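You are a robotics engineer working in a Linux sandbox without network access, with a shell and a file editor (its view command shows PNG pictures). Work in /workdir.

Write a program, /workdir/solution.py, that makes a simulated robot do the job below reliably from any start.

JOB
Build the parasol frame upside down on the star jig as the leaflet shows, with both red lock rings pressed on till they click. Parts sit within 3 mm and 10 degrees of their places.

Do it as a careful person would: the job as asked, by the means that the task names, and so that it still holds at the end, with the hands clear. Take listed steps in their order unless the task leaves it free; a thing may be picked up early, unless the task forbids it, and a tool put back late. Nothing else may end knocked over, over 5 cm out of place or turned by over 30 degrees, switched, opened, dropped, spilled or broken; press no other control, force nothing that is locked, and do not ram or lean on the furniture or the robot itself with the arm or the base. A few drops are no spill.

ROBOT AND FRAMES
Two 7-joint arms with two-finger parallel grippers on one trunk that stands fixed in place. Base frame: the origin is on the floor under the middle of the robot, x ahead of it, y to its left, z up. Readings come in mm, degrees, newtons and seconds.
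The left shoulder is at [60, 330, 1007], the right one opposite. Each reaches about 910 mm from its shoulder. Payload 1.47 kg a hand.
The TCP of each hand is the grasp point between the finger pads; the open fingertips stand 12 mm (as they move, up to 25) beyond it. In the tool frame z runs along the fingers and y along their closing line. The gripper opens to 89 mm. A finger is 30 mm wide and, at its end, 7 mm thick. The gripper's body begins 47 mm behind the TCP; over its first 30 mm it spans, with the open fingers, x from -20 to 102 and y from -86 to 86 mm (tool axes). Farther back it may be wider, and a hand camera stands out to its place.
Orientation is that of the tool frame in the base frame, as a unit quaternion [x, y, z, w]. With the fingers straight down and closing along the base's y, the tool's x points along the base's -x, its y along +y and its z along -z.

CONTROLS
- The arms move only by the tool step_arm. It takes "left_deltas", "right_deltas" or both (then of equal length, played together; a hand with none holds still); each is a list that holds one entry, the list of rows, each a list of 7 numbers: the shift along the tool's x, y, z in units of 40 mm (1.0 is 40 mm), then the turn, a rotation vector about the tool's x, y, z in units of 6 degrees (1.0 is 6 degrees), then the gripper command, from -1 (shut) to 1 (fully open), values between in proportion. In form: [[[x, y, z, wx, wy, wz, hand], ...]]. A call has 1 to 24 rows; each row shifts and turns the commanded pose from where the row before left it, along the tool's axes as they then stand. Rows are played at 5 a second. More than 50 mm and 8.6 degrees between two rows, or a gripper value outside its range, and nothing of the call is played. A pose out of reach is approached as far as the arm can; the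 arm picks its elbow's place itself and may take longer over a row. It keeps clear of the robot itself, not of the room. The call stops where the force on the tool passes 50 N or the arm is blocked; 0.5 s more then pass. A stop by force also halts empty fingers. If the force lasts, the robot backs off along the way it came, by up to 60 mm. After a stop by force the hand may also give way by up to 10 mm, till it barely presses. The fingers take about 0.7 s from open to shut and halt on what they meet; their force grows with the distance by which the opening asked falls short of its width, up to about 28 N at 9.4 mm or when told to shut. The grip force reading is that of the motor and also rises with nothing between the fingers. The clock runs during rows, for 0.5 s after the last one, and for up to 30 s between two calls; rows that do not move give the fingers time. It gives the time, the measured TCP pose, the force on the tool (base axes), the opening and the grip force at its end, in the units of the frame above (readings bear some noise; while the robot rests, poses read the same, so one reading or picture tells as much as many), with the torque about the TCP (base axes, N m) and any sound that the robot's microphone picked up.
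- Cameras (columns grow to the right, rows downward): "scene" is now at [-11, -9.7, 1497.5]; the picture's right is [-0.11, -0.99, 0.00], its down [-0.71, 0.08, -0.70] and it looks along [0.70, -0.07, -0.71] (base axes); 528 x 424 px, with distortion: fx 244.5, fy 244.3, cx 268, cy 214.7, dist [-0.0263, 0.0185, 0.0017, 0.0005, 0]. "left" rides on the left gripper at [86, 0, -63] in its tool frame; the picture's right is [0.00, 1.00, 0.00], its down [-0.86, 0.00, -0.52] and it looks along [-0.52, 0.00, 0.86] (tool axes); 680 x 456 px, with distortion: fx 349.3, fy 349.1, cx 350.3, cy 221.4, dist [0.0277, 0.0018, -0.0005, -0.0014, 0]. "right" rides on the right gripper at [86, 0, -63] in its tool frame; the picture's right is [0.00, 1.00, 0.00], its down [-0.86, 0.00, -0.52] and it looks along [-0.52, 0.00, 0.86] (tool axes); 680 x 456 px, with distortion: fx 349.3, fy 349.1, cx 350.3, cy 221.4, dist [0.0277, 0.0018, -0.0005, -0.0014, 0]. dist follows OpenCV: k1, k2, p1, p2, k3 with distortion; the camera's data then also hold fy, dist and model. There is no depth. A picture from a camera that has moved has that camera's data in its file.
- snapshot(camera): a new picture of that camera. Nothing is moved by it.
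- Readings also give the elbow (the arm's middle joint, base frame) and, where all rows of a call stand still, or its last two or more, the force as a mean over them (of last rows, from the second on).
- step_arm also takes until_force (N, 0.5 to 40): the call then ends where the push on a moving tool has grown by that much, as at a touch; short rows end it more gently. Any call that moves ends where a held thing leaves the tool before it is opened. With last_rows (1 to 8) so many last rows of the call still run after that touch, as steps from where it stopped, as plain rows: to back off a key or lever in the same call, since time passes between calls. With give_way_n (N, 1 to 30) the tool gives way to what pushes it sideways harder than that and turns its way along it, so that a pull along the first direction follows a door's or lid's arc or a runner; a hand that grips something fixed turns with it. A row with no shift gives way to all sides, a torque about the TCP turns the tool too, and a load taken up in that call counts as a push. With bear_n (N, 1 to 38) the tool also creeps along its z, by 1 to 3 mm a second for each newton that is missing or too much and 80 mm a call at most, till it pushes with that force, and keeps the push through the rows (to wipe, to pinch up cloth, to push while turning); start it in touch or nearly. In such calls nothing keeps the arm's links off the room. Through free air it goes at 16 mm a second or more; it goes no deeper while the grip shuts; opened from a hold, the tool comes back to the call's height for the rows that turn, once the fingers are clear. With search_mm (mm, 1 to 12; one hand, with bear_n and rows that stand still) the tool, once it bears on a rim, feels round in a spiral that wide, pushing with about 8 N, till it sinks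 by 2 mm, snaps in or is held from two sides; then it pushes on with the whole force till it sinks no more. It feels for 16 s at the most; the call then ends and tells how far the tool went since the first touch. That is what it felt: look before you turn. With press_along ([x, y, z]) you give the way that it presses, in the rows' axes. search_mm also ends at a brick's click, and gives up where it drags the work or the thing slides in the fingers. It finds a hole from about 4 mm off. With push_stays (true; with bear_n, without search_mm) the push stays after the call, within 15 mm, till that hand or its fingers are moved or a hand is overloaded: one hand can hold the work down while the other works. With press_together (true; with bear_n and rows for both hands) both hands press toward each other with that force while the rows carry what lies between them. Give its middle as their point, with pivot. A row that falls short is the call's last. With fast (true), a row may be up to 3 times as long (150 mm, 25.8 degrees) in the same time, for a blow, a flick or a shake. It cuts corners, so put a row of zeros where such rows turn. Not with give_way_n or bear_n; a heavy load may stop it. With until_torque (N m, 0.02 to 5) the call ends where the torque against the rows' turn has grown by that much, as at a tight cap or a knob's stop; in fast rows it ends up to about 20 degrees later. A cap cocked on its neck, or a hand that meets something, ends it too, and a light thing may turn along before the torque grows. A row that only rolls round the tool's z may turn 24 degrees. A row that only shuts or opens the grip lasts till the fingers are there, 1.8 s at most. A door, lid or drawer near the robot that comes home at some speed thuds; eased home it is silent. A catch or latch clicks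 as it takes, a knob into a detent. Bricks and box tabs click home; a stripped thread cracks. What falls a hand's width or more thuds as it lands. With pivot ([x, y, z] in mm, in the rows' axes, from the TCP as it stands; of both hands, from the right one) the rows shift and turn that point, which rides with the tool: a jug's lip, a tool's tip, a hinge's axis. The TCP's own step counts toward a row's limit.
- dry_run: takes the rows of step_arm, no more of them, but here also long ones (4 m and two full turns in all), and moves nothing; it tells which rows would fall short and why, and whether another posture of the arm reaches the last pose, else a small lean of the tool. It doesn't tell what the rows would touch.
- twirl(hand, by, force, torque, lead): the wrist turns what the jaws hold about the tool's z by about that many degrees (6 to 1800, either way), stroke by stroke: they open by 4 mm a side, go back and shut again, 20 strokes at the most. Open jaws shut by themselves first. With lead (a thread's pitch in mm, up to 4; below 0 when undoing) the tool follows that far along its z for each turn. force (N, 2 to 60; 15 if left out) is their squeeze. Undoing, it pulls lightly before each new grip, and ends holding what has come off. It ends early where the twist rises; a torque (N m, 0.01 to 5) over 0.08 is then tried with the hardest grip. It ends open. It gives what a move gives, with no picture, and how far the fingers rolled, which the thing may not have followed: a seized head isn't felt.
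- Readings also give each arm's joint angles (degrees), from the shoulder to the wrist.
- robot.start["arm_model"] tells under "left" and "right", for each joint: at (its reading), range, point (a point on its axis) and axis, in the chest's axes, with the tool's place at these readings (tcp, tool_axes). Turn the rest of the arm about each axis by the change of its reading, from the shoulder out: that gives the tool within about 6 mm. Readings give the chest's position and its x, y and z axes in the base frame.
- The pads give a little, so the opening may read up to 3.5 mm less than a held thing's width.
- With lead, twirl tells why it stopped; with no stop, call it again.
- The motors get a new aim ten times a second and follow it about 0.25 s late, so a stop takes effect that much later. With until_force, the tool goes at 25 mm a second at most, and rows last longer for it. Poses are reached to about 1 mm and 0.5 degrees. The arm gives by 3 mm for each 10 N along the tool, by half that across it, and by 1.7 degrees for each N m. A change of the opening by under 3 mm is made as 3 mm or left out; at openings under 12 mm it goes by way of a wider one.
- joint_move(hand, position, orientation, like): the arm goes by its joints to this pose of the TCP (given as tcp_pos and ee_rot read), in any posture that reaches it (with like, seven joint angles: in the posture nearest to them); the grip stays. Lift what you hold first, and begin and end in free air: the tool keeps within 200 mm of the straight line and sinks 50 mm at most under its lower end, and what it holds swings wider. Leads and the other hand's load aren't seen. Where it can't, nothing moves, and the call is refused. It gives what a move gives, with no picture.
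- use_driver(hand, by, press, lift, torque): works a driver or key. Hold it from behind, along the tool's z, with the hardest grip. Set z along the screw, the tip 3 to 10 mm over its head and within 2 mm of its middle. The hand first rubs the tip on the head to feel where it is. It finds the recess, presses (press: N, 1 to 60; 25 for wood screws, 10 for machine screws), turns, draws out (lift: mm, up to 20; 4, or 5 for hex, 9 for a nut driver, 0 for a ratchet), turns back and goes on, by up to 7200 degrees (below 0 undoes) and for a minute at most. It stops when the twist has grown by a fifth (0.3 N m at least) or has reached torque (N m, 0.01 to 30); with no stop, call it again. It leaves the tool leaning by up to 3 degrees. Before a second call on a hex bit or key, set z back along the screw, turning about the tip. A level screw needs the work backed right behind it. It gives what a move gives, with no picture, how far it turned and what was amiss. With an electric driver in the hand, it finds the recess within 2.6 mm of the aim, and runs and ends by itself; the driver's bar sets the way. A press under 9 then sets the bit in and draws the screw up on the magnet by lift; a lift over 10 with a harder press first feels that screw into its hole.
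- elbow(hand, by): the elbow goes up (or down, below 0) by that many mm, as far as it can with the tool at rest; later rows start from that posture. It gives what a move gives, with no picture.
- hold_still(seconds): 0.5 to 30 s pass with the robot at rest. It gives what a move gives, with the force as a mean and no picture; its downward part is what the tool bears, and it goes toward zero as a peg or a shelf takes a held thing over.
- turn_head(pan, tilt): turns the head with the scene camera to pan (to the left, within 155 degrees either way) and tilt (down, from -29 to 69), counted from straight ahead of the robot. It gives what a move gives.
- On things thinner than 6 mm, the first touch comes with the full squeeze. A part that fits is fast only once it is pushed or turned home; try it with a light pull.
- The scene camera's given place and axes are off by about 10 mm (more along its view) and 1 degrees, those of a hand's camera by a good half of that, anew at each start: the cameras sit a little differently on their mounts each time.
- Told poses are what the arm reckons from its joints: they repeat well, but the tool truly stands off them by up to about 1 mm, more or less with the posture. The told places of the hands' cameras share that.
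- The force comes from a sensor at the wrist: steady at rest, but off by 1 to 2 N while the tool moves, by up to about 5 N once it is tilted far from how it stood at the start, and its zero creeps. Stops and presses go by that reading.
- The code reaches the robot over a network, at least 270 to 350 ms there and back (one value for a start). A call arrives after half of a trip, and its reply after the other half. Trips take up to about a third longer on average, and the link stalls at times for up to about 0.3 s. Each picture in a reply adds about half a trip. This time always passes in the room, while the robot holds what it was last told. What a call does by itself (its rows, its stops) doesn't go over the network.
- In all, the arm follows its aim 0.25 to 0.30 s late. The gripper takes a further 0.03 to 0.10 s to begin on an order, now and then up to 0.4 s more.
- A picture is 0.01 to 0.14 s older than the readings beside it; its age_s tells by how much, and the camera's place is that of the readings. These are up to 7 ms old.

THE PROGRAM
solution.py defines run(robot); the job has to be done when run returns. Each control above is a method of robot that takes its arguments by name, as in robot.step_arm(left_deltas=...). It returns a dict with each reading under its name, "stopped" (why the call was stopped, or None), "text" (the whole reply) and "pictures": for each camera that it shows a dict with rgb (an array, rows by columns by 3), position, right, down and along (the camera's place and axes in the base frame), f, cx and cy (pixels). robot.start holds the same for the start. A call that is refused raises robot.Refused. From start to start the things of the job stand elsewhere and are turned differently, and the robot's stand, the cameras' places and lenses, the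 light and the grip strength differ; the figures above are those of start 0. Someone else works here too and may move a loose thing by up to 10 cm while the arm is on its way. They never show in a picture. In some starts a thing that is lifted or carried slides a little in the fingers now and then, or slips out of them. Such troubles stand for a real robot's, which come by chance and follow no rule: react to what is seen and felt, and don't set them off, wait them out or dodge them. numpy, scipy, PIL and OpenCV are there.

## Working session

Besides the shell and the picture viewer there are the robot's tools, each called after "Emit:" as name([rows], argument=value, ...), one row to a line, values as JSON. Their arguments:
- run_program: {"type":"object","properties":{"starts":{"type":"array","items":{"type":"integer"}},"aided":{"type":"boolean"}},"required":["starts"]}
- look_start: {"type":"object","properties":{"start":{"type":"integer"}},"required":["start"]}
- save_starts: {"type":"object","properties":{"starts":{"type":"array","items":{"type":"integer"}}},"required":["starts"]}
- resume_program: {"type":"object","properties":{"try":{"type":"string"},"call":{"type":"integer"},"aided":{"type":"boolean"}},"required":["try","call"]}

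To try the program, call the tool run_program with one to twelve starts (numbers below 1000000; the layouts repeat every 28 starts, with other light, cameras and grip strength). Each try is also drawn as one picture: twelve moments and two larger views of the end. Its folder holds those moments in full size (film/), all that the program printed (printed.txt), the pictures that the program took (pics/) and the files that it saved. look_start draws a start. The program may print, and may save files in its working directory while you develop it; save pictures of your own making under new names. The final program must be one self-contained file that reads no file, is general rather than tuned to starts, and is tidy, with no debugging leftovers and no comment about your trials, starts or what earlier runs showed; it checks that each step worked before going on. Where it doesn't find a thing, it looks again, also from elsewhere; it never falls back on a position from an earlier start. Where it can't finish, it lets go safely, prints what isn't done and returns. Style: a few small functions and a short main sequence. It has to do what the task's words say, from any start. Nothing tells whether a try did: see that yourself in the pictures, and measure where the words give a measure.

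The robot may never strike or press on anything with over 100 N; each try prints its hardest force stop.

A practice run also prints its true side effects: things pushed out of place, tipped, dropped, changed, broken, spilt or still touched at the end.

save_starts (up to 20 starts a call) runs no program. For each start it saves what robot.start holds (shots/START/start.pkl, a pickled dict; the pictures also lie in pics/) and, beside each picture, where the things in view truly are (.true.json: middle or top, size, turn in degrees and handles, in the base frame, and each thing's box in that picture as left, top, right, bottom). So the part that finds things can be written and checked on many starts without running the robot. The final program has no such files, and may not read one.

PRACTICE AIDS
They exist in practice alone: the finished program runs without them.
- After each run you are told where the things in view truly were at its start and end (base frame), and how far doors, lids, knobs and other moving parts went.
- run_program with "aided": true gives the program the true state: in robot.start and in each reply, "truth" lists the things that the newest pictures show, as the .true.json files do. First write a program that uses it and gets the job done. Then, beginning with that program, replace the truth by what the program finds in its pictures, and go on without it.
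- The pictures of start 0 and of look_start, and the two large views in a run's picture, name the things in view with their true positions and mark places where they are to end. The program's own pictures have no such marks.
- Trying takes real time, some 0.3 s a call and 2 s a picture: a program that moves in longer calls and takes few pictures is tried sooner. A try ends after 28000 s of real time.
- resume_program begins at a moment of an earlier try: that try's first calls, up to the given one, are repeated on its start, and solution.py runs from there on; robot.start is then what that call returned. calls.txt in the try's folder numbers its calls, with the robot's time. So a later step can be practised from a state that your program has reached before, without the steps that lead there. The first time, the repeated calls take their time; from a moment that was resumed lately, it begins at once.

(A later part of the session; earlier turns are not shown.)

```bash
cd /workdir && ls && wc -l src/*.py && cat src/a_base.py
```

```text
__pycache__
build.sh
cal0.pkl
dev.py
ed.py
final.py
kin.py
lib0.py
mkfinal.py
mkspoke.py
old
pics
rep.py
runs
shots
sol.py
solution.py
src
start0
summ.py
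t1.py
t2.py
t_cal.py
t_cal2.py
t_cal3.py
t_cal4.py
t_cal5.py
t_err.py
t_find.py
t_fing.py
t_hy.py
t_inh.py
t_inh2.py
t_inh3.py
t_moved.py
t_piv.py
t_plan.py
t_re.py
t_re2.py
t_rod.py
t_round.py
t_slide.py
t_sp3.py
t_sp4.py
t_sp5.py
t_spoke.py
t_spoke2.py
t_stale.py
t_stale2.py
t_stat.py
t_thr.py
t_tri.py
t_v1.py
t_v2.py
t_v3.py
t_v4.py
t_yaw.py
up.py
vis0.py
wrapper.py
  529 src/a_base.py
  148 src/b_round.py
  228 src/c_take.py
  105 src/d_rods.py
  177 src/e_rods.py
   76 src/f_main.py
 1263 total
"""Builds the parasol frame upside down on the star jig.

Lengths are in mm and angles in degrees. A pose is a 4 x 4 matrix in the base frame.
"""
import contextlib
import itertools

import cv2
import numpy as np
from scipy.optimize import least_squares
from scipy.spatial.transform import Rotation

SHOULDERS = {"left": np.array([60, 330, 1007.0]), "right": np.array([60, -330, 1007.0])}
STRETCH = 642                   # the farthest that the wrist gets from the shoulder
OPEN = 89                       # the widest opening of the fingers
CLEAR = 925                     # height of the TCP at which a hand clears the work
LOWEST = 855                    # the lowest that the TCP goes for a look
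X, Y, Z = np.eye(3)


class Trouble(Exception):
    """A step did not work."""


# ---------------------------------------------------------------- poses

def shift(*by):
    pose = np.eye(4)
    pose[:3, 3] = np.hstack(by)
    return pose


def turn(vector):
    pose = np.eye(4)
    pose[:3, :3] = cv2.Rodrigues(np.radians(vector, dtype=float))[0]
    return pose


def nudge(six):
    """A shift and a rotation vector as one pose."""
    return shift(six[:3]) @ turn(six[3:])


def inv(pose):
    return np.linalg.inv(pose)


def carry(pose, points):
    return np.asarray(points, float) @ pose[:3, :3].T + pose[:3, 3]


def place_of(pose):
    return pose[:3, 3].copy()


def rotation_of(pose):
    return Rotation.from_matrix(pose[:3, :3]).as_rotvec(degrees=True)


def length(vector):
    return np.linalg.norm(vector, axis=-1)


def unit(vector):
    return vector / (length(vector)[..., None] + 1e-9)


def bearing(vector):
    return np.degrees(np.arctan2(vector[1], vector[0]))


def heading(yaw):
    return np.stack([np.cos(np.radians(yaw)), np.sin(np.radians(yaw)), 0 * yaw], -1)


def wrap(angle, period=360):
    return (angle + period / 2) % period - period / 2


def tilt_of(pose):
    return np.degrees(np.arccos(np.clip(pose[2, 2], -1, 1)))


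def levelled(pose, height):
    return shift(pose[:2, 3], height) @ turn(Z * bearing(pose[:, 0]))


def hand(yaw, pitch=0, roll=0):
    """The tool with its camera's side towards yaw, and its fingers leaning that way by pitch."""
    return turn(Z * yaw) @ turn(Y * -pitch) @ turn(X * (roll + 180))


def lean_and_yaw(pose):
    """Splits a tool's pose so that it is turn(lean) @ hand(yaw)."""
    axis = np.cross(-Z, pose[:3, 2])
    lean = unit(axis) * (180 - tilt_of(pose))
    return lean, bearing((turn(-lean) @ pose)[:, 0])


# ---------------------------------------------------------------- pictures

CAMERA = shift(86.1, 0, -63.3) @ turn(Z * 90) @ turn(X * -31.15)       # a hand's camera in the tool's frame


def finger_tip(opening):
    """How far the fingertips stand beyond the TCP."""
    return np.interp(opening, [36, 60, OPEN], [24.4, 20, 11.5])


def blur(image, sigma):
    return cv2.GaussianBlur(image, (0, 0), sigma)


class View:
    """A picture from a hand's camera, in colours relative to the jig's plate."""

    def __init__(self, picture, arm):
        self.told = shift(picture["position"])
        axes = np.column_stack([picture["right"], picture["down"], picture["along"]])
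        self.told[:3, :3] = Rotation.from_matrix(axes).as_matrix()
        self.camera = self.told @ arm.mount
        self.focus = np.array([picture["f"], picture["fy"]])
        self.centre = np.array([picture["cx"], picture["cy"]])
        self.lens = picture["dist"]
        self.tool = self.told @ inv(CAMERA)
        self.rgb = (picture["rgb"] / arm.white).astype(np.float32)
        self.free = np.ones(self.rgb.shape[:2], np.uint8)
        tip, half = finger_tip(arm.opening), arm.opening / 2
        outline = [(-0.7, tip), (8, tip), (14.5, tip - 8), (-0.7, -35), (27, -35)]
        for side in (-1, 1):
            self.hide(carry(self.tool, [(x, side * (half + y), z + 0.7) for x in (-16, 16) for y, z in outline]))

    def pixels(self, points, camera=None):
        seen = carry(inv(self.camera if camera is None else camera), points)
        x, y = np.moveaxis(np.clip(seen[..., :2] / np.maximum(seen[..., 2:], 1), -3, 3), -1, 0)
        k1, k2, p1, p2, k3 = self.lens
        r2 = x * x + y * y
        k = 1 + r2 * (k1 + r2 * (k2 + r2 * k3))
        bent = [x * k + 2 * p1 * x * y + p2 * (r2 + 2 * x * x), y * k + 2 * p2 * x * y + p1 * (r2 + 2 * y * y)]
        return np.stack(bent, -1) * self.focus + self.centre

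    def hide(self, corners):
        """Leaves out the part of the picture that a convex body covers."""
        cv2.fillConvexPoly(self.free, cv2.convexHull(np.rint(self.pixels(corners)).astype(np.int32)), 0)

    def colours(self, pixels):
        """The colours at a table of pixels; NaN where nothing is seen."""
        pixels = pixels.astype(np.float32)
        rgb = cv2.remap(self.rgb, pixels, None, cv2.INTER_LINEAR, borderMode=cv2.BORDER_REPLICATE)
        rgb[cv2.remap(self.free, pixels, None, cv2.INTER_NEAREST) == 0] = np.nan
        return rgb

    def plan(self, middle, half, step):
        """The picture laid on the level square about middle, and the place of each of its cells."""
        ticks = np.arange(-half, half + step / 2, step)
        places = middle + ticks[:, None, None] * Y + ticks[None, :, None] * X
        return self.colours(self.pixels(places)), places


def brightness(rgb):
    return rgb.mean(-1)


def darkness(rgb):
    return -brightness(rgb)


def dimness(rgb):
    """Darkness to which the red lines do not add."""
    return -rgb[..., 0]


def redness(rgb):
    return (rgb[..., 0] - rgb[..., 1]) / (brightness(rgb) + 0.06)


def greenness(rgb):
    return (rgb[..., 1] - (rgb[..., 0] + rgb[..., 2]) / 2) / (brightness(rgb) + 0.06)


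def warmth(rgb):
    return (rgb[..., 0] - rgb[..., 2]) / (brightness(rgb) + 0.06)


def purple(rgb):
    """Red and blue together: high on the grey plate, low on the green table."""
    return (rgb[..., 0] + rgb[..., 2]) / 2


# ---------------------------------------------------------------- arms

class Arm:
    """One arm with its gripper and camera. aim is the pose that it was last told."""

    def __init__(self, robot, side):
        self.robot, self.side, self.shoulder = robot, side, SHOULDERS[side]
        self.outward = np.sign(self.shoulder[1])
        self.mount, self.white, self.jig = np.eye(4), np.full(3, 170.0), None
        self.read(robot.start)
        self.aim, self.grip, self.heard = self.pose, OPEN, ""
        self.racked, self.grasps, self.taken_at, self.lost_at, self.hub_yaw = [], [], None, None, 0

    def read(self, reply):
        self.pose = shift(reply[self.side + "_tcp_pos"])
        self.pose[:3, :3] = Rotation.from_quat(reply[self.side + "_ee_rot"]).as_matrix()
        self.opening = reply[self.side + "_width"]
        self.force = np.array(reply[self.side + "_ft_force"])
        self.joints = np.array(reply[self.side + "_joint angles"])

    def azimuth(self, place):
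        return bearing(place - self.shoulder)

    def stretch(self, pose):
        """How far from the shoulder the wrist has to be for this pose."""
        arm = carry(pose, -247 * Z) - self.shoulder
        along = arm @ pose[:3, 2]
        return np.hypot(length(arm - along * pose[:3, 2]) - 76, along)

    def strain(self, pose):
        """0 for an easy pose, 1 at the limit of the arm: stretched, folded up, or with the wrist wound up."""
        wrist = carry(pose, -247 * Z)
        folded = (400 - min(length((wrist - self.shoulder)[:2]), length((place_of(pose) - self.shoulder)[:2]) + 40)) / 165
        wound = (abs(wrap(lean_and_yaw(pose)[1] - self.azimuth(wrist))) - 120) / 100
        return max(0, (self.stretch(pose) - 560) / (STRETCH - 560), folded, wound)

    def rows(self, poses):
        steps = [inv(a) @ b for a, b in zip([self.aim] + poses, poses)]
        return [[*map(float, np.r_[place_of(s) / 40, rotation_of(s) / 6, 2 * self.grip / OPEN - 1])] for s in steps]

    def play(self, poses, **options):
        """Goes through the poses. Returns whether it got to the last one."""
        for first in range(0, len(poses), 24):
            batch = poses[first:first + 24]
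            reply = self.robot.step_arm(**{self.side + "_deltas": [self.rows(batch)]}, **options)
            self.read(reply)
            self.heard += reply["text"]
            self.aim, lag = batch[-1], inv(batch[-1]) @ self.pose
            if self.grip == 0 and self.opening < 0.8:
                self.aim, self.lost_at = self.pose, place_of(self.pose)
                raise Trouble("the fingers are empty")
            if reply["stopped"] or length(self.force) < 4 and (length(place_of(lag)) > 8 or length(rotation_of(lag)) > 3):
                self.aim = self.pose
                return False
            if length(self.force) < 1.5:
                self.aim = self.aim @ nudge(0.25 * np.r_[place_of(lag), rotation_of(lag)])
        return True

    def route(self, origin, goal, step):
        """Poses on the straight way to the goal, with a turn that keeps the wrist within its range."""
        (lean, yaw), (new_lean, new_yaw) = lean_and_yaw(origin), lean_and_yaw(goal)
        start, end = place_of(origin), place_of(goal)
        spin = wrap(new_yaw - yaw)
        if abs(spin) > 30:
            yaw_by_wrist = self.azimuth(place_of(self.pose)) + self.outward * self.joints[6]
            yaw = yaw_by_wrist + wrap(yaw - yaw_by_wrist)
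            spin = self.azimuth(end) + wrap(new_yaw - self.azimuth(end)) - yaw
        count = max(length(end - start) / step, np.hypot(spin, length(new_lean - lean)) / 7)
        shares = np.cumsum([0.5] + [1] * int(count) + [0.6, 0.2]) if count > 0.02 else np.ones(1)
        return [shift(start + s * (end - start)) @ turn(lean + s * (new_lean - lean)) @ hand(yaw + s * spin)
                for s in shares / shares[-1]]

    def reach(self, *goals, step=45):
        poses = []
        for goal in goals:
            poses += self.route(poses[-1] if poses else self.aim, goal, step)
        return self.play(poses + poses[-1:])

    def go(self, *goals, step=45):
        if not self.reach(*goals, step=step):
            raise Trouble(f"the {self.side} arm did not get to {place_of(goals[-1]).round()}")

    def aloft(self, pose, height=CLEAR):
        """The pose raised clear of the work, and drawn in if that is out of reach."""
        pose = shift(Z * max(height - pose[2, 3], 0)) @ pose
        while self.stretch(pose) > STRETCH:
            pose = shift(-5 * heading(self.azimuth(place_of(pose)))) @ pose
        return pose

    def flipped(self):
        """Whether the shoulder or the wrist has turned over, towards the limits of its joints."""
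        return (abs(self.joints[[0, 2]]) > [120, 100]).any() or abs(self.joints[4]) > 90 and self.joints[5] < 0

    def unwind(self, goal):
        """Goes by the joints to the arm's plain posture, if there is a way: well above the goal, or else on the way to it."""
        azimuth = self.azimuth(place_of(goal))
        halfway = shift(self.shoulder + 420 * heading(azimuth)) @ hand(azimuth)
        if not self.reach(self.aloft(self.aim, CLEAR + 70)):
            self.reach(halfway)
        for pose in (self.aloft(goal, CLEAR + 70), halfway):
            like = self.outward * np.array([-azimuth, 0, 0, 0, 0, 0, wrap(lean_and_yaw(pose)[1] - azimuth)]) + [0, 0, 0, 100, 0, 70, 0]
            with contextlib.suppress(self.robot.Refused):
                self.read(self.robot.joint_move(hand=self.side, position=place_of(pose).tolist(), like=like.tolist(),
                                                orientation=Rotation.from_matrix(pose[:3, :3]).as_quat().tolist()))
                self.aim = pose
                return
            log('REFUSED unwind')

    def travel(self, goal):
        """Goes up, over and down to the goal."""
        if self.flipped() or not self.reach(self.aloft(self.aim), self.aloft(goal)) or self.flipped():
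            self.unwind(goal)
            self.go(self.aloft(goal))
        if length(place_of(goal - self.aim)) > 2:
            self.go(goal)

    def lift(self, by, step=20):
        self.go(shift(Z * by) @ self.aim, step=step)

    def feel(self, goal, force, step=2.0):
        """Moves straight on to the goal, without turning. Returns how far short a touch stopped it."""
        start, way = self.aim, place_of(goal) - place_of(self.aim)
        shares = np.linspace(0, 1, int(length(way) / step) + 2)[1:]
        done = self.play([shift(share * way) @ start for share in shares], until_force=force)
        return 0 if done else length(place_of(goal) - place_of(self.aim))

    def settle(self, goal, point):
        """Goes to the goal, and corrects the aim till this point of the tool is where the goal puts it."""
        self.go(goal, step=10)
        for _ in range(2):
            miss = (carry(goal, point) - carry(self.pose, point)) * [1, 1, 0]
            if not 0.35 < length(miss) < 2.5:
                break
            self.play([shift(miss) @ self.aim] * 3)

    def fingers(self, opening):
        self.grip = opening
        self.play([self.aim] * 2)

    def look(self):
        return View(self.robot.snapshot(camera=self.side)["pictures"][self.side], self)

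    def viewpoint(self, target, distance, twist=0, lean=31):
        """A pose in reach with the camera aimed at the target; lean 31 without twist looks straight down."""
        back = shift(-carry(CAMERA, distance * Z))
        for more, swing in sorted(itertools.product(range(0, 40, 4), range(-120, 121, 15)), key=lambda c: c[0] + abs(c[1])):
            yaw = self.azimuth(target) + swing
            pose = shift(target) @ turn(heading(yaw - 90) * (lean + more)) @ hand(yaw + twist) @ back
            pose = shift(max(LOWEST - pose[2, 3], 0) * unit(place_of(pose @ CAMERA) - target)) @ pose
            if self.strain(pose) < 0.9:
                return pose
        raise Trouble(f"the {self.side} camera cannot get to see {target.round()}")

    def look_at(self, target, distance, twist=0, lean=31):
        self.grip = OPEN
        self.travel(self.viewpoint(target, distance, twist, lean))
        return self.look()

    def park(self):
        self.travel(shift(400, 500 * self.outward, 1020) @ hand(0))


# ---------------------------------------------------------------- fitting lines and edges

class Marks:
    """Points on a line or an edge of a model.

    The shade, a function of the colours, is higher on a line of this width than beside it;
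    without a width it falls along `across`, over an edge.
    """

    def __init__(self, points, along, across, shade, least, width=0, run=1.5):
        self.points, self.along, self.across = (a.reshape(-1, 3) for a in np.broadcast_arrays(points, along, across))
        self.shade, self.least, self.width, self.run = shade, least, width, run

    def seek(self, view, pose, reach):
        """Finds the marks within reach of where the pose puts them: (points, pixels, normals per mm)."""
        at, along, across = (view.pixels(carry(pose, self.points + d)) for d in (0, self.along, self.across))
        along, across = along - at, across - at
        normal = unit(along)[:, ::-1] * [1, -1]
        normal *= np.where((normal * across).sum(1) < 0, -1, 1)[:, None]
        scale = view.focus[0] / length(carry(pose, self.points) - place_of(view.camera))
        wing = np.hypot(0.9 * self.width * scale, 2.5) if self.width else np.full(len(at), 1.3)
        ticks = np.linspace(-1, 1, 2 * int(2 * reach * np.median(scale)) + 9)
        offsets = ticks * reach * scale[:, None]

        def shade_at(by):
            spots = at[:, None] + normal[:, None] * (offsets + by[:, None])[..., None]
            return self.shade(np.mean([view.colours(spots + k * self.run * along[:, None]) for k in (-1, -0.3, 0.3, 1)], 0))

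        before, after = shade_at(-wing), shade_at(wing)
        if self.width:
            middle = (shade_at(-wing / 4) + shade_at(wing / 4)) / 2
            score = middle - np.maximum(before, after)
        else:
            score = before - after
        score = np.nan_to_num(score, nan=-9)
        top = score.argmax(1)[:, None]
        peak = np.take_along_axis(score, top, 1)
        near = abs(offsets - np.take_along_axis(offsets, top, 1)) < wing[:, None] + 0.5
        weight = np.clip(score - peak / 2, 0, None) * near + 1e-9
        found = at + normal * ((weight * offsets).sum(1) / weight.sum(1))[:, None]
        good = (peak[:, 0] > self.least) & ~(near & (score == -9)).any(1) & (abs(ticks[top[:, 0]]) < 1)
        return self.points[good], found[good], (normal / scale[:, None])[good]


def misses(view, pose, sighting, camera=None):
    """How far, in mm, the pose puts marks from where they were seen."""
    points, pixels, normals = sighting
    return ((view.pixels(carry(pose, points), camera) - pixels) * normals).sum(1)


def sight(view, pose, marks, reach):
    return [np.concatenate(column) for column in zip(*(m.seek(view, pose, reach) for m in marks))]


def fit_marks(views, marks, pose, doubt, reaches, pivot=0 * Z):
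    """The pose that puts the marks where the views show them; doubt is how far it may be off, along and about its axes."""
    def moved(six):
        return pose @ shift(pivot) @ nudge(six * doubt) @ shift(-pivot)

    def errors(six):
        return np.concatenate([misses(view, moved(six), sighting) for view, sighting in seen] + [0.1 * six])

    six = np.zeros(6)
    for reach in reaches:
        seen = [(view, sight(view, moved(six), marks, reach)) for view in views]
        six = least_squares(errors, six, loss="soft_l1" if reach > 3 else "cauchy", f_scale=0.3, max_nfev=15).x
    return moved(six)


def agreeing(view, pose, marks, within=0.7):
    """How many of the marks are seen where the pose puts them."""
    return int((abs(misses(view, pose, sight(view, pose, marks, 2.5))) < within).sum())


# ---------------------------------------------------------------- the jig

# The jig's frame lies in the middle of its plate's top, with x along a red line.
TABLE, BOARD = -5.6, 3.4        # heights in that frame
SPOKES = heading(60.0 * np.arange(6))[:, None]
SIDES = heading(30 + 60.0 * np.arange(6))[:, None]
RED_LINES = Marks(SPOKES * np.arange(28, 130, 5)[:, None], SPOKES, np.cross(Z, SPOKES), redness, 0.05, width=1)
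PLATE_EDGES = Marks(140.2 * SIDES + np.cross(Z, SIDES) * np.arange(-55, 56, 10)[:, None],
                    np.cross(Z, SIDES), SIDES, purple, 0.08)
JIG_MARKS = [RED_LINES, PLATE_EDGES]


def hexagon(yaw, step):
    """+1 on the plate and -1 on a band about it."""
    ticks = np.arange(-190, 191, step)
    cells = ticks[:, None, None] * Y + ticks[None, :, None] * X
    out = (cells @ heading(yaw + 30 + 60.0 * np.arange(6)).T).max(-1)
    inside, band = (out < 138) & (out > 100), (out > 142) & (out < 162)
    return (inside / inside.sum() - band / band.sum()).astype(np.float32)


def spot_jig(view, level):
    """The jig's rough pose, from the grey hexagon on the green table."""
    rgb, places = view.plan(np.r_[view.camera[:2, 3], level], 480, 4)
    grey = np.nan_to_num(np.min([2 - 16 * greenness(rgb), 4 - 10 * warmth(rgb), 8 * brightness(rgb) - 3], 0).clip(-1, 1))
    scores = np.array([cv2.filter2D(grey, -1, hexagon(yaw, 4), borderType=cv2.BORDER_CONSTANT) for yaw in range(0, 60, 3)])
    best = np.unravel_index(scores.argmax(), scores.shape)
    if scores[best] < 0.9:
        raise Trouble("the jig is not in view")
    return shift(places[best[1:]]) @ turn(Z * 3 * best[0])


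def sight_jig(arm, view):
    """The jig's pose as this view has it. The jig is loose, so the arm keeps track of it."""
    jig = fit_marks([view], JIG_MARKS, arm.jig, [4, 4, 2, 0.3, 0.3, 1], (9, 4, 2))
    if agreeing(view, jig, JIG_MARKS) < 30:
        raise Trouble("the jig is not where it was")
    arm.jig = levelled(jig, arm.jig[2, 3])
    return jig


def finger_edges(side):
    """The outline of an open finger, in the tool's frame."""
    edges = (([(15, y, 10.5) for y in (47, 48.5, 50)], Y, Z), ([(x, 44.4, 10) for x in range(-10, 11, 5)], X, Z),
             ([(-13.85, 44.4, z) for z in range(-14, 7, 5)], Z, -X), ([(15, 52.5, z) for z in (0, 4, 8)], Z, side * Y))
    return [Marks(np.multiply(points, [1, side, 1]), along, across, darkness, 0.1) for points, along, across in edges]


FINGERS = finger_edges(-1) + finger_edges(1)


def spot_fingers(views):
    """Roughly how far the camera is off its place, by where the dark fingers stand in all of the views."""
    light = blur(np.max([brightness(view.rgb) for view in views], 0).clip(0, 0.5), 3)
    offsets = np.array(list(itertools.product(range(-18, 19, 2), repeat=3)), float)
    points, across = (np.concatenate(column) for column in zip(*((marks.points, marks.across) for marks in FINGERS)))
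    spots = [views[0].pixels(points + side * across - carry(CAMERA, offsets)[:, None] + place_of(CAMERA), CAMERA) for side in (1, -1)]
    outside, inside = (cv2.remap(light, pixels.astype(np.float32), None, cv2.INTER_LINEAR, borderMode=cv2.BORDER_REPLICATE) for pixels in spots)
    return offsets[(outside - inside).sum(1).argmax()]


def fit_mount(views, jig):
    """How the camera sits on the hand and how the jig lies, so that the jig and the fingers are where the views show them."""
    def errors(x):
        return np.concatenate([misses(view, pose, sighting, view.told @ nudge(x[:6])) for view, *sightings in seen
                               for pose, sighting in zip((jig @ nudge(x[6:]), view.tool), sightings)] + [0.3 * x / doubt])

    x, doubt = np.r_[spot_fingers(views), np.zeros(9)], np.array([5, 5, 8, 1, 1, 1, 20, 20, 10, 0.1, 0.1, 5])
    log('fingers', x[:3])
    for reach in (24, 12, 5, 2):
        for view in views:
            view.camera = view.told @ nudge(x[:6])
        seen = [(view, sight(view, jig @ nudge(x[6:]), JIG_MARKS, reach), sight(view, view.tool, FINGERS, min(reach, 3))) for view in views]
        x = least_squares(errors, x, loss="soft_l1" if reach > 5 else "cauchy", f_scale=0.4, max_nfev=30).x
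    jig = jig @ nudge(x[6:])
    log('cal', x[:6], sum(agreeing(view, jig, JIG_MARKS) for view in views), sum(agreeing(view, view.tool, FINGERS) for view in views), place_of(jig))
    if sum(agreeing(view, jig, JIG_MARKS) for view in views) < 300 or sum(agreeing(view, view.tool, FINGERS) for view in views) < 0:
        raise Trouble("the jig's lines or the fingers are not seen well enough")
    return nudge(x[:6]), jig


def calibrate(arm, jig):
    """Finds how the camera truly sits on the hand, its white, and the jig's pose, from several looks at the jig."""
    arm.robot.tag = "cal"  # dev
    views = [arm.look_at(place_of(jig), *how) for how in ((290, -75, 12), (240, -10, 55), (300, 0, 8), (290, 75, 12))]
    plate = carry(jig, SIDES * np.arange(40, 120, 10)[:, None])
    white = np.nanmedian([view.colours(view.pixels(plate)) for view in views], axis=(0, 1, 2))
    for view in views:
        view.rgb /= white
        view.free[:] = 1
    arm.mount, jig = fit_mount(views, jig)
    arm.white, arm.jig = arm.white * white, levelled(jig, jig[2, 3])


def find_jig(arm):
    """Finds the jig and calibrates the camera on it. A jig that was known keeps the numbers of its spokes."""
    for x, y in ((560, 0), (560, 200), (560, -200), (400, 0), (700, 0)):
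        with contextlib.suppress(Trouble):
            arm.robot.tag = "over"  # dev
            jig = spot_jig(arm.look_at(np.array([x, y, 745.0]), 430), 745)
            if arm.jig is not None:
                jig = jig @ turn(Z * 60 * round(bearing((inv(jig) @ arm.jig)[:, 0]) / 60))
            return calibrate(arm, jig)
    raise Trouble("the jig was not found")
```

```bash
cd /workdir && cat src/c_take.py
```

```text
# ---------------------------------------------------------------- handling hubs and rings

POST_TOP, COLLAR, SHOULDER = 108, 14, 61.5      # heights in the jig's frame
CROWN = 11                                      # height of a ring over its hub's underside
CORNER = np.array([-15, 0, 24.4])               # the fingertips' lower corner, when the fingers lean towards the camera


def obstacles(arm):
    """The tops of what stands in the hand's way: the jig's post, its forks and ribs, and the rack."""
    spoke = [(0, 0, POST_TOP), (60, 0, 52), (88, 0, 46), (118, 0, 48), (142, -6, 74), (142, 6, 74), (163, 0, 74)]
    return np.concatenate([carry(arm.jig @ turn(Z * yaw), spoke) for yaw in range(0, 360, 60)] + arm.racked)


def clearance(pose, opening, tops):
    """How near the hand, on its way down to this pose, comes to what stands under the tops; below 0 where they meet."""
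    half = opening / 2
    boxes = np.array([(-22, 102, 52, -77, -47), (-30, 30, 52, -160, -77), (-56, -33, 17, -115, -78), (-12, 12, 52 + 0.8 * half, -58, -33),
                      (-12, 12, half + 37, -33, -24), (-15, 15, half + 24, -24, -10), (-15, 15, half + 15, -10, 16), (-15, 15, half + 8, 16, 24.4)])
    x, y, z = carry(inv(pose), (tops - Z * np.arange(0, 61, 10)[:, None, None]).reshape(-1, 3)).T[..., None]
    back, front, side, top, bottom = boxes.T
    outside = np.stack([np.maximum(back - x, x - front), abs(y) - side, np.maximum(top - z, z - bottom)], -1)
    return (length(outside.clip(0)) + outside.max(-1).clip(max=0)).min()


def crowding(pose, opening, tops):
    """A cost that grows as the hand gets within 8 mm of something."""
    return max(8 - clearance(pose, opening, tops), 0) / 4


def ground_under(jig, pose):
    """The height of what a level part in about this pose lies on: the plate, a board or the table."""
    x, y, z = place_of(inv(jig) @ pose)
    if (SIDES @ [x, y, 0]).max() < 140:
        return jig[2, 3]
    return jig[2, 3] + min((TABLE, BOARD), key=lambda level: abs(level - z))


def examine_round(arm, part, place):
    """Two close looks at a place: the part's pose there, or None, and the view from above."""
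    views = [arm.look_at(place, 210, -40, 12), arm.look_at(place, 190)]
    pose, mismatch = pose_round(views, part, place)
    log('examine', six(pose), tilt_of(pose), mismatch)
    if mismatch > 0.3 or not TABLE - 5 < pose[2, 3] - arm.jig[2, 3] < 25:
        return None, views[1]
    if tilt_of(pose) < 8.5:
        return part.fit(views, levelled(pose, ground_under(arm.jig, pose)), [2, 2, 0, 0, 0, 5], [0.8])[0], views[1]
    sunk = max(arm.jig[2, 3] + TABLE + 16 * np.sin(np.radians(tilt_of(pose))) - pose[2, 3], 0)
    return part.fit(views, shift(Z * sunk) @ pose, [2, 2, 0, 3, 3, 5], [0.8])[0], views[1]


def lookouts(arm):
    """Places to look down on: where a part was lost, where this arm's parts are laid out, and about the jig."""
    offsets = (-30, 320), (-200, 200), (100, 350), (-150, 480), (0, 0), (-80, -200)
    lost = [] if arm.lost_at is None else [np.r_[arm.lost_at[:2], arm.jig[2, 3]]]
    return lost + [place_of(arm.jig) + [x, y * arm.outward, 0] for x, y in offsets]


def find_round(arm, part):
    arm.robot.tag = "find " + part.name  # dev
    for lookout in lookouts(arm):
        spots = spot_rounds(arm.look_at(lookout, 380), part, arm.jig[2, 3])
        spots = [(length(place - lookout) / 500 - score, place) for score, place in spots if length(place - place_of(arm.jig)) > 40]
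        for _, place in sorted(spots, key=lambda spot: spot[0])[:2]:
            pose, view = examine_round(arm, part, place)
            if pose is not None:
                return pose, view
    raise Trouble("none was found")


def clutter(view, grasp, part, level):
    """How uneven, by the view, the ground is where the fingertips come down."""
    spots = [[(x, side * (part.girth / 2 + y), 0) for x in range(-12, 13, 2)] for side in (-1, 1) for y in range(2, 19, 2)]
    under = shift(carry(grasp, CORNER)[:2], level) @ turn(Z * lean_and_yaw(grasp)[1])
    rgb = np.nan_to_num(view.colours(view.pixels(carry(under, spots))), nan=0.5)
    return warmth(rgb).std() + np.log(brightness(rgb) + 0.05).std()


def awkward(arm, pose):
    return arm.strain(pose) ** 2 + abs(wrap(lean_and_yaw(pose)[1] - arm.azimuth(place_of(pose)))) / 200


def tried(arm, grasp, within):
    """How many earlier grasps were made here, turned by less than this from the one at hand."""
    return sum(length(place_of(grasp - other)) < 10 + within and length(rotation_of(inv(grasp) @ other)) < within for other in arm.grasps)


def round_grasp(arm, part, pose, view):
    """The best way to hold the part by the fingertips' corners; one that was tried before counts for less."""
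    grasps, tops = [], obstacles(arm)
    for yaw, pitch in itertools.product(range(0, 360, 10), (45, 39) if tilt_of(pose) > 1 else (45,)):
        grasp = pose @ shift(Z * part.hold) @ hand(yaw, pitch) @ shift(-CORNER)
        tips = carry(grasp, [(x, y * (part.girth / 2 + 13), 24.4) for x in (-15, 15) for y in (-1, 1)])
        strain = max(arm.strain(grasp), arm.strain(shift(Z * 50) @ grasp))
        if strain < 0.95 and tilt_of(grasp) > 124 and tips[:, 2].min() > arm.jig[2, 3] + TABLE + 1:
            skew = abs(wrap(yaw, 60)) / 100 if part is not RING else 5 * clutter(view, grasp, part, pose[2, 3])
            crowd = crowding(grasp, part.girth + 10, tops) + crowding(shift(Z * 50) @ grasp, part.girth + 30, tops)
            grasps.append((awkward(arm, grasp) + skew + 3 * abs(grasp[2, 1]) + (45 - pitch) / 40 + tried(arm, grasp, 25) + crowd, grasp))
    if not grasps:
        raise Trouble("it lies out of reach")
    return min(grasps, key=lambda grasp: grasp[0])[1]


def shut_on(arm, part, grasp, slack):
    """Lowers the fingers to the grasp and shuts them on the part."""
    arm.grasps.append(grasp)
    arm.go(shift(Z * 20) @ grasp)
    if arm.feel(grasp, 3, step=3) > slack:
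        raise Trouble("the fingers met something on their way down")
    arm.fingers(0)
    arm.taken_at, arm.lost_at = arm.pose, None
    if abs(arm.opening - part.girth + 0.5) > 2.5:
        arm.fingers(arm.opening + 10)
        raise Trouble("the fingers did not shut on it squarely")


def take_round(arm, part, pose, view):
    """Picks the part up. Returns its pose in the hand."""
    arm.robot.tag = "pre " + part.name  # dev
    grasp = round_grasp(arm, part, pose, view)
    arm.grip = part.girth + 30
    arm.travel(shift(Z * 50) @ grasp)
    seen, mismatch = part.fit([arm.look()], pose, [4, 4, 0, 0, 0, 5], [3, 1])
    log('pre', six(inv(pose) @ seen), mismatch)
    if mismatch > 0.35 or length(place_of(seen - pose)) > 4:
        raise Trouble("it has moved")
    arm.grip = part.girth + (8 if part is RING else 12)
    shut_on(arm, part, shift(place_of(seen - pose)) @ grasp, 3 if part is RING else 6)
    arm.lift(60)
    return inv(arm.taken_at) @ seen


def in_hand(view, part, held):
    """Where the held part sits in the fingers, by the view. The pads centre it and set it square."""
    middle = place_of(held @ part.middle) * [1, 0, 1]
    held = shift(middle) @ turn(np.degrees(np.cross(held[:3, 2], unit(held[:3, 2] * [1, 0, 1])))) @ shift(-place_of(held)) @ held
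    doubt = [4, 1, 1, 0, 3, 0] if part is RING else [4, 1, 2, 0, 8, 10]
    pose, mismatch = part.fit([view], view.tool @ held @ inv(part.middle), doubt, [3, 1.5, 0.8], bearing(held[1, :2]) + 90)
    log('in_hand', six(inv(view.tool @ held @ inv(part.middle)) @ pose), mismatch)
    if mismatch > 0.35:
        raise Trouble("it does not sit in the fingers as it should")
    return inv(view.tool) @ pose


def over_post(arm, jig, part, held, height):
    """The easiest pose of the hand that holds a part on the post's axis, a hub with its slots over the red lines."""
    poses = [jig @ shift(Z * height) @ turn(Z * yaw) @ inv(held) for yaw in range(0, 360, 10 if part is RING else 60)]
    return min(poses, key=lambda pose: awkward(arm, pose) + length(rotation_of(inv(arm.aim) @ pose)) / 300)


def slide_down(arm, way):
    """Lowers the held part along the post. Returns how far short it has stayed.

    Where it catches, the hand gives way and goes on from there; where that gains nothing, it feels about in a spiral.
    """
    deepest, floor, stalls = arm.aim, arm.aim[2, 3] - way, 0
    for _ in range(24):
        short = arm.feel(shift(Z * (floor - arm.aim[2, 3])) @ arm.aim, min(6 + stalls, 10), step=2)
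        log('thread', stalls, short, place_of(arm.pose), arm.force)
        if short < 7.5:
            break
        if arm.pose[2, 3] < deepest[2, 3] - 0.7:
            deepest, stalls = shift(0.2 * arm.force * [1, 1, 0]) @ arm.pose, 0
            arm.play([deepest])
        else:
            stalls += 1
            arm.go(shift(2 * Z + (0.8 + stalls / 5) * heading(137.5 * stalls)) @ deepest, step=5)
    return short


def thread(arm, part, held, height):
    """Slides the held part down the post to this height and lets go. What is on the post is not drawn off again."""
    arm.robot.tag = "inhand " + part.name  # dev
    held = in_hand(arm.look(), part, held)
    arm.travel(over_post(arm, arm.jig, part, held, POST_TOP + 12))
    view = arm.look()
    jig, held = sight_jig(arm, view), in_hand(view, part, held)
    arm.settle(over_post(arm, jig, part, held, POST_TOP + 6), place_of(held))
    if slide_down(arm, POST_TOP + 9 - height) > POST_TOP - 7 - height:
        raise Trouble("it does not go onto the post")
    arm.fingers(part.girth + 10)
    arm.lift(30)


def bring_round(arm, part, height, astray):
    thread(arm, part, take_round(arm, part, *(astray or find_round(arm, part))), height)


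def fit_on_post(views, jig, part, height, yaw, blurs):
    """The pose of a part that is on the post at this height and about this yaw, and how much of it does not match."""
    for view in views:
        view.hide(carry(jig, np.r_[circle(6.5 if height < SHOULDER else 4.5, height + part.height), circle(4.5, POST_TOP)]))
    return part.fit(views, jig @ shift(Z * height) @ turn(Z * yaw), [0.7, 0.7, 0.7, 0, 0, 20], blurs)


def on_post(arm, part, height):
    """Whether the part sits where it belongs; and its pose with the view, if it is on the post at all."""
    arm.robot.tag = "after " + part.name  # dev
    view = arm.look_at(carry(arm.jig, Z * height), 225, 0, 50)
    jig = sight_jig(arm, view)
    fits = [fit_on_post([view], jig, part, height, yaw, [3, 1.5, 0.8]) for yaw in ([0] if part is RING else [0, 20, 40])]
    pose, mismatch = min(fits, key=lambda fit: fit[1])
    log('on_post', six(inv(jig) @ pose), mismatch)
    if mismatch > 0.4:
        return False, None
    arm.hub_yaw = wrap(bearing((inv(jig) @ pose)[:, 0]), 60)
    return part is RING or abs(arm.hub_yaw) < 6, (pose, view)


def press(arm, height):
    """Presses on the ring at this height, with a fingertip on either side of the post, till it clicks."""
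    arm.robot.tag = "press"  # dev
    held = inv(shift(Z * RING.height) @ hand(0, 45) @ shift(-CORNER))
    arm.grip = 22
    arm.travel(over_post(arm, arm.jig, RING, held, POST_TOP))
    above = over_post(arm, sight_jig(arm, arm.look()), RING, held, height + 6)
    arm.go(shift(Z * (POST_TOP - height - 6)) @ above)
    if arm.feel(shift(-10 * Z) @ above, 4, step=3) > 9:
        raise Trouble("the fingers met something on their way down")
    arm.heard = ""
    for _ in range(12):
        arm.play([shift(share * (0.3 * arm.force * [1, 1, 0] - 3 * Z)) @ arm.aim for share in np.linspace(0.2, 1, 5)])
        clicked = "snap" in arm.heard or "click" in arm.heard
        if clicked or arm.force[2] > 35:
            break
    log('snap', clicked, arm.force)
    arm.go(shift(Z * 10) @ arm.pose, shift(Z * 40) @ arm.pose, step=8)
    if not clicked:
        raise Trouble("it did not click")
```

```bash
cd /workdir && cat src/f_main.py src/e_rods.py
```

```text
# ---------------------------------------------------------------- the job

def let_go(arm):
    """Puts back what the hand still holds, opens it and lifts it clear."""
    if arm.grip == 0 and arm.opening > 0.8:
        with contextlib.suppress(Trouble, arm.robot.Refused):
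            arm.travel(shift(Z * 30) @ arm.taken_at)
        arm.feel(shift(Z * min(arm.taken_at[2, 3] - arm.aim[2, 3], 0)) @ arm.aim, 3, step=3)
    arm.fingers(min(max(arm.opening + 10, arm.grip), OPEN))
    arm.reach(arm.aloft(arm.aim), step=20)


def persist(arm, name, attempt, times):
    """Makes the attempt till it works. After a trouble it lets go and makes sure of the jig."""
    for _ in range(times):
        try:
            if attempt():
                return
        except (Trouble, arm.robot.Refused) as trouble:
            print(f"{name}: {trouble}")
            log('TROUBLE', name, trouble)
            let_go(arm)
            try:
                arm.robot.tag = "check"  # dev
                sight_jig(arm, arm.look_at(place_of(arm.jig), 330))
            except Trouble:
                find_jig(arm)
    raise Trouble(f"{name}: no attempt worked")


def install(arm, part, seat):
    """Brings a part to its seat, again and again till it is seen there."""
    bring, inspect = (bring_rod, on_spoke) if isinstance(part, Rod) else (bring_round, on_post)

    def attempt():
        home, astray = (False, None) if arm.taken_at is None else inspect(arm, part, seat)
        return home or bring(arm, part, seat, astray)

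    arm.taken_at = None
    persist(arm, part.name, attempt, 8)


def lock(arm, height):
    persist(arm, "lock ring", lambda: press(arm, height) or True, 3)


def begin(arm, other, rod):
    """Gets the other arm out of the way, and finds the jig and the rack."""
    other.park()
    find_jig(arm)
    arm.racked = [carry(pose, rod.rack) for pose in racked_rods(arm, rod)]


def steps(arm, other, rod):
    """One tier of the frame, as (what it is, step, its arguments)."""
    hub, height = rod.hub, rod.hub_height
    return [(f"finding the jig with the {arm.side} arm", begin, arm, other, rod), (hub.name, install, arm, hub, height),
            *((f"{rod.name} {spoke + 1}", install, arm, rod, spoke) for spoke in range(6)),
            (f"ring on the {hub.name}", install, arm, RING, height + CROWN), (f"locking the {hub.name}", lock, arm, height + CROWN)]


def run(robot):
    left, right = Arm(robot, "left"), Arm(robot, "right")
    to_do = steps(left, right, RIB) + steps(right, left, STRETCHER)
    to_do = robot.prepare(to_do, left, right)  # dev
    try:
        while to_do:
            _, step, *arguments = to_do[0]
            step(*arguments)
            robot.done(to_do[0], left, right)  # dev
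            to_do.pop(0)
    except (Trouble, robot.Refused) as trouble:
        print(f"Stopped at {trouble}. Not done:", ", ".join(name for name, *_ in to_do))
    for arm in (left, right):
        with contextlib.suppress(Trouble, robot.Refused):
            arm.park()
# ---------------------------------------------------------------- handling ribs and stretchers

PINCH = along_rib(np.array(105))        # about where the pads hold a rib


def rod_seat(part, spoke):
    """A rod's place in the jig's frame."""
    return turn(Z * 60 * spoke) @ shift(10.9, 0, part.hub_height + 7.3) @ turn(Y * part.slope)


def rod_grip(arm, part, pose, spoke):
    """The easiest way to bring a rod to its seat: the hand's pose on it, and how it is tilted when it is let go.

    The hand may cant away from the jig to take a stretcher, which then turns square between the pads.
    """
    if part is RIB:
        grips = [(shift(along_rib(np.array(88 + pitch / 4)) - 9 * Z) @ hand(0, pitch), abs(pitch - 10)) for pitch in range(-10, 31, 5)]
    else:
        grips = [(shift(38, 0, -8) @ hand(0, pitch), abs(pitch - 30)) for pitch in range(20, 51, 5)]
    lifts, cants = (range(2, 27, 6), [0]) if part is RIB else ([2], [0, -10, 10])
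    tops, ways = obstacles(arm), []
    for (grip, lean), lift, roll, cant in itertools.product(grips, lifts, (0, -5, 5), cants):
        grasp, tilt = turn(X * cant) @ grip @ shift(-CORNER), turn(Y * -lift) @ turn(unit(part.end) * roll)
        place = arm.jig @ rod_seat(part, spoke) @ tilt @ grip @ shift(-CORNER)
        strain = max(map(arm.strain, (pose @ grasp, shift(Z * 70) @ pose @ grasp, place, shift(Z * 20) @ place)))
        if strain < 0.97 and clearance(place, part.girth, tops[:1]) > 8:
            crowd = crowding(pose @ grasp, 15, tops[tops[:, 2] > carry(pose @ grasp, CORNER)[2] + 25])
            odd = lift / 10 + abs(roll) / 4 + abs(cant) / 20 + lean / 40
            ways.append((strain ** 2 + odd + crowd + tried(arm, pose @ grasp, 8), grasp, tilt))
    if not ways:
        raise Trouble("its place is out of reach")
    return min(ways, key=lambda way: way[0])[1:]


def racked_rods(arm, part):
    """The poses of the rods that rest in their rack, the nearest to the jig first."""
    arm.robot.tag = "find " + part.name  # dev
    for lookout in lookouts(arm):
        rods = find_rods(arm.look_at(lookout, 330), part, arm.jig[2, 3] + part.rest)
        rods = [pose for pose in rods if length(place_of(pose - arm.jig)) > 100]
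        if rods:
            return sorted(rods, key=lambda pose: length(place_of(pose - arm.jig)))
    raise Trouble("none was found")


def squared(held):
    """A rod's pose in the hand, once the pads have centred it and set it square."""
    return shift(place_of(held) * [1, 0, 1]) @ turn(Y * -bearing(held[::2, 0])) @ turn(X * 180)


def close_on_rod(arm, part, pose):
    """Looks again from just above a rod in its rack. Returns its pose."""
    arm.robot.tag = "pre " + part.name  # dev
    view = arm.look()
    seen = fit_marks([view], part.marks, pose, [4, 4, 0, 0, 0, 3], (7, 4, 2))
    log('pre', six(inv(pose) @ seen), match(view, part, seen))
    if not shown(view, part, seen):
        raise Trouble("it has moved")
    return seen


def off_centre(view, opening):
    """How far the shut fingers stand to one side, by their outline."""
    view.free[:] = 1
    edges = [Marks([(15, side * (opening / 2 + 6.8), z) for z in range(12, 21, 2)], Z, side * Y, darkness, 0.1) for side in (-1, 1)]
    return (inv(view.tool) @ fit_marks([view], edges, view.tool, 2 * np.eye(6)[1], (3, 2)))[1, 3]


def cap_angle(view, pose):
    """The turn about the fingers' pads that takes a held rib from this pose to where the view shows its cap's tongue."""
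    poses = [pose @ shift(Y * aside) for aside in (-0.9, -0.45, 0, 0.45, 0.9)]
    turns = [inv(pose) @ fit_marks([view], [CAP_EDGE], pose, 10 * np.eye(6)[4], (10, 3), PINCH) for pose in poses]
    return sorted(rotation_of(each)[1] for each in turns)[1]


def rod_in_hand(arm, part, taken, first_view, view):
    """Where a rod sits in the fingers now. A rib may have sagged between them since the first view."""
    held = shift(Y * off_centre(view, arm.opening)) @ taken
    sag = cap_angle(view, view.tool @ held) - cap_angle(first_view, first_view.tool @ held) if part is RIB else 0
    log('in hand', held[1, 3], sag)
    return held @ shift(PINCH) @ turn(Y * sag) @ shift(-PINCH) if abs(sag) > 1.2 else held


def hooked(arm, out):
    """Whether the held rod's pin withstands a light pull outwards."""
    seated, free = arm.aim, arm.force
    for way in (3.2, 4.4, 5.6):
        arm.go(shift(way * out) @ seated, step=1.2)
        pull = (free - arm.force) @ out
        if pull > 2.3:
            break
    log('  pull', pull, way)
    arm.go(seated, step=5)
    return pull > 2.3


def lay(arm, part, held, seat, out):
    """Lowers the held rod into the slot over its seat. A hub that has turned is met where it is, and turned back."""
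    swing = -arm.hub_yaw * 15 / part.end[0] if abs(arm.hub_yaw) > 3.5 else 0
    askew = seat @ shift(part.end) @ turn(Z * swing) @ shift(-part.end)
    F = seat  # dev
    arm.go(shift(Z * 10.5 + 1.5 * out) @ askew @ inv(held), step=10)
    arm.settle(shift(Z * 7.5) @ askew @ inv(held), place_of(held))
    log('  pin ', place_of(arm.pose @ held - F) @ np.c_[out, np.cross(Z, out), Z], arm.force, swing)
    arm.feel(shift(-13 * Z) @ arm.aim, 4, step=1.2)
    log('  down', place_of(arm.pose @ held - F) @ np.c_[out, np.cross(Z, out), Z], arm.force)
    if swing:
        arm.go(seat @ inv(askew) @ arm.aim, step=1)


def insert(arm, part, taken, first_view, spoke, tilt):
    """Carries the held rod to its spoke, lays it in, a little aside each time till its pin is hooked, and lets go."""
    arm.robot.tag = f"high {part.name} {spoke}"  # dev
    seat = rod_seat(part, spoke) @ tilt
    arm.travel(arm.aloft(arm.jig @ seat @ inv(taken)))
    out, across = (sight_jig(arm, arm.look()) @ turn(Z * 60 * spoke))[:3, :2].T
    for aside in (0 * out, -2 * out, 2 * out, 1.5 * across, -1.5 * across, -4 * out, 4 * out, 0 * out):
        arm.go(shift(Z * (30 if part is RIB else 21) + 1.5 * out) @ arm.jig @ seat @ inv(taken), step=30)
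        arm.robot.tag, arm.robot.extra = f"inhand {part.name} {spoke}", dict(held=taken, S=seat)  # dev
        view = arm.look()
        jig = sight_jig(arm, view)
        held = rod_in_hand(arm, part, taken, first_view, view)
        steeper = turn(Y * min(rotation_of(inv(taken) @ held)[1], 0))       # spares the hand a turn
        lay(arm, part, held, shift(aside) @ jig @ seat @ steeper, out)
        if hooked(arm, out):
            break
    arm.fingers(13)
    arm.lift(40)


def bring_rod(arm, part, spoke, astray):
    """Takes a rod from the rack, or the one that lies astray on the spoke, and lays it in."""
    pose = racked_rods(arm, part)[0] if astray is None else astray
    grasp, tilt = rod_grip(arm, part, pose, spoke)
    log('plan', six(grasp), six(tilt))
    arm.grip = 32 if astray is None else 15
    arm.travel(shift(Z * 45) @ pose @ grasp)
    if astray is None:
        pose = close_on_rod(arm, part, pose)
    arm.grip = 15
    shut_on(arm, part, pose @ grasp, 2)
    taken = squared(inv(arm.taken_at) @ pose)
    arm.robot.tag, arm.robot.extra = f"shut {part.name} {spoke}", dict(held=taken)  # dev
    first_view = arm.look()
    first_view.free[:] = 1
    if astray is not None and pose[2, 3] < arm.jig[2, 3] + part.hub_height:
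        arm.go(arm.jig @ shift(8 * SPOKES[spoke, 0]) @ inv(arm.jig) @ arm.aim, step=4)      # out from under the hub
    arm.lift(60)
    insert(arm, part, taken, first_view, spoke, tilt)


def spoke_views(arm, part, spoke):
    """Looks down on a spoke from above and from either side. The views come in the jig's frame."""
    arm.robot.tag = f"after {part.name} {spoke}"  # dev
    seat = arm.jig @ rod_seat(part, spoke)
    middle, across = carry(seat, 35 * X), seat[:3, 1]
    for aside in np.array([0, 80, -80]) * np.copysign(1, across @ (arm.shoulder - middle)):
        view = arm.look_at(middle + aside * across - abs(aside) / 3 * heading(arm.azimuth(middle)), 225)
        view.camera = inv(sight_jig(arm, view)) @ view.camera
        yield view


def on_spoke(arm, part, spoke):
    """Whether a rod sits where it belongs; and its pose, if there is one on this spoke at all. Notes how the hub has turned."""
    seat, views = rod_seat(part, spoke), []
    for view in spoke_views(arm, part, spoke):
        views.append(view)
        pose = fit_marks(views, part.laid, seat, [4, 0, 0, 0, 5, 3], (7, 4, 2), part.end)
        shares = [agreeing(view, pose, part.laid, 1) / sum(len(marks.points) for marks in part.laid) for view in views]
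        home = (sum(share > 0.35 for share in shares) > 1 and (abs(place_of(inv(seat) @ pose)) < 3.3).all()
                and any(agreeing(view, pose, [part.far_mark], 1.5) for view in views))
        log('on_spoke', place_of(inv(seat) @ pose), np.array(shares), [agreeing(view, pose, [part.far_mark], 1.5) for view in views])
        if home:
            break
    arm.hub_yaw = wrap(bearing(fit_on_post(views, np.eye(4), part.hub, part.hub_height, 0, [1, 0.8])[0][:, 0]), 60)
    log('hub_yaw', arm.hub_yaw)
    return home, arm.jig @ pose if max(shares) > 0.45 and length(place_of(pose - seat)) < 25 else None
```

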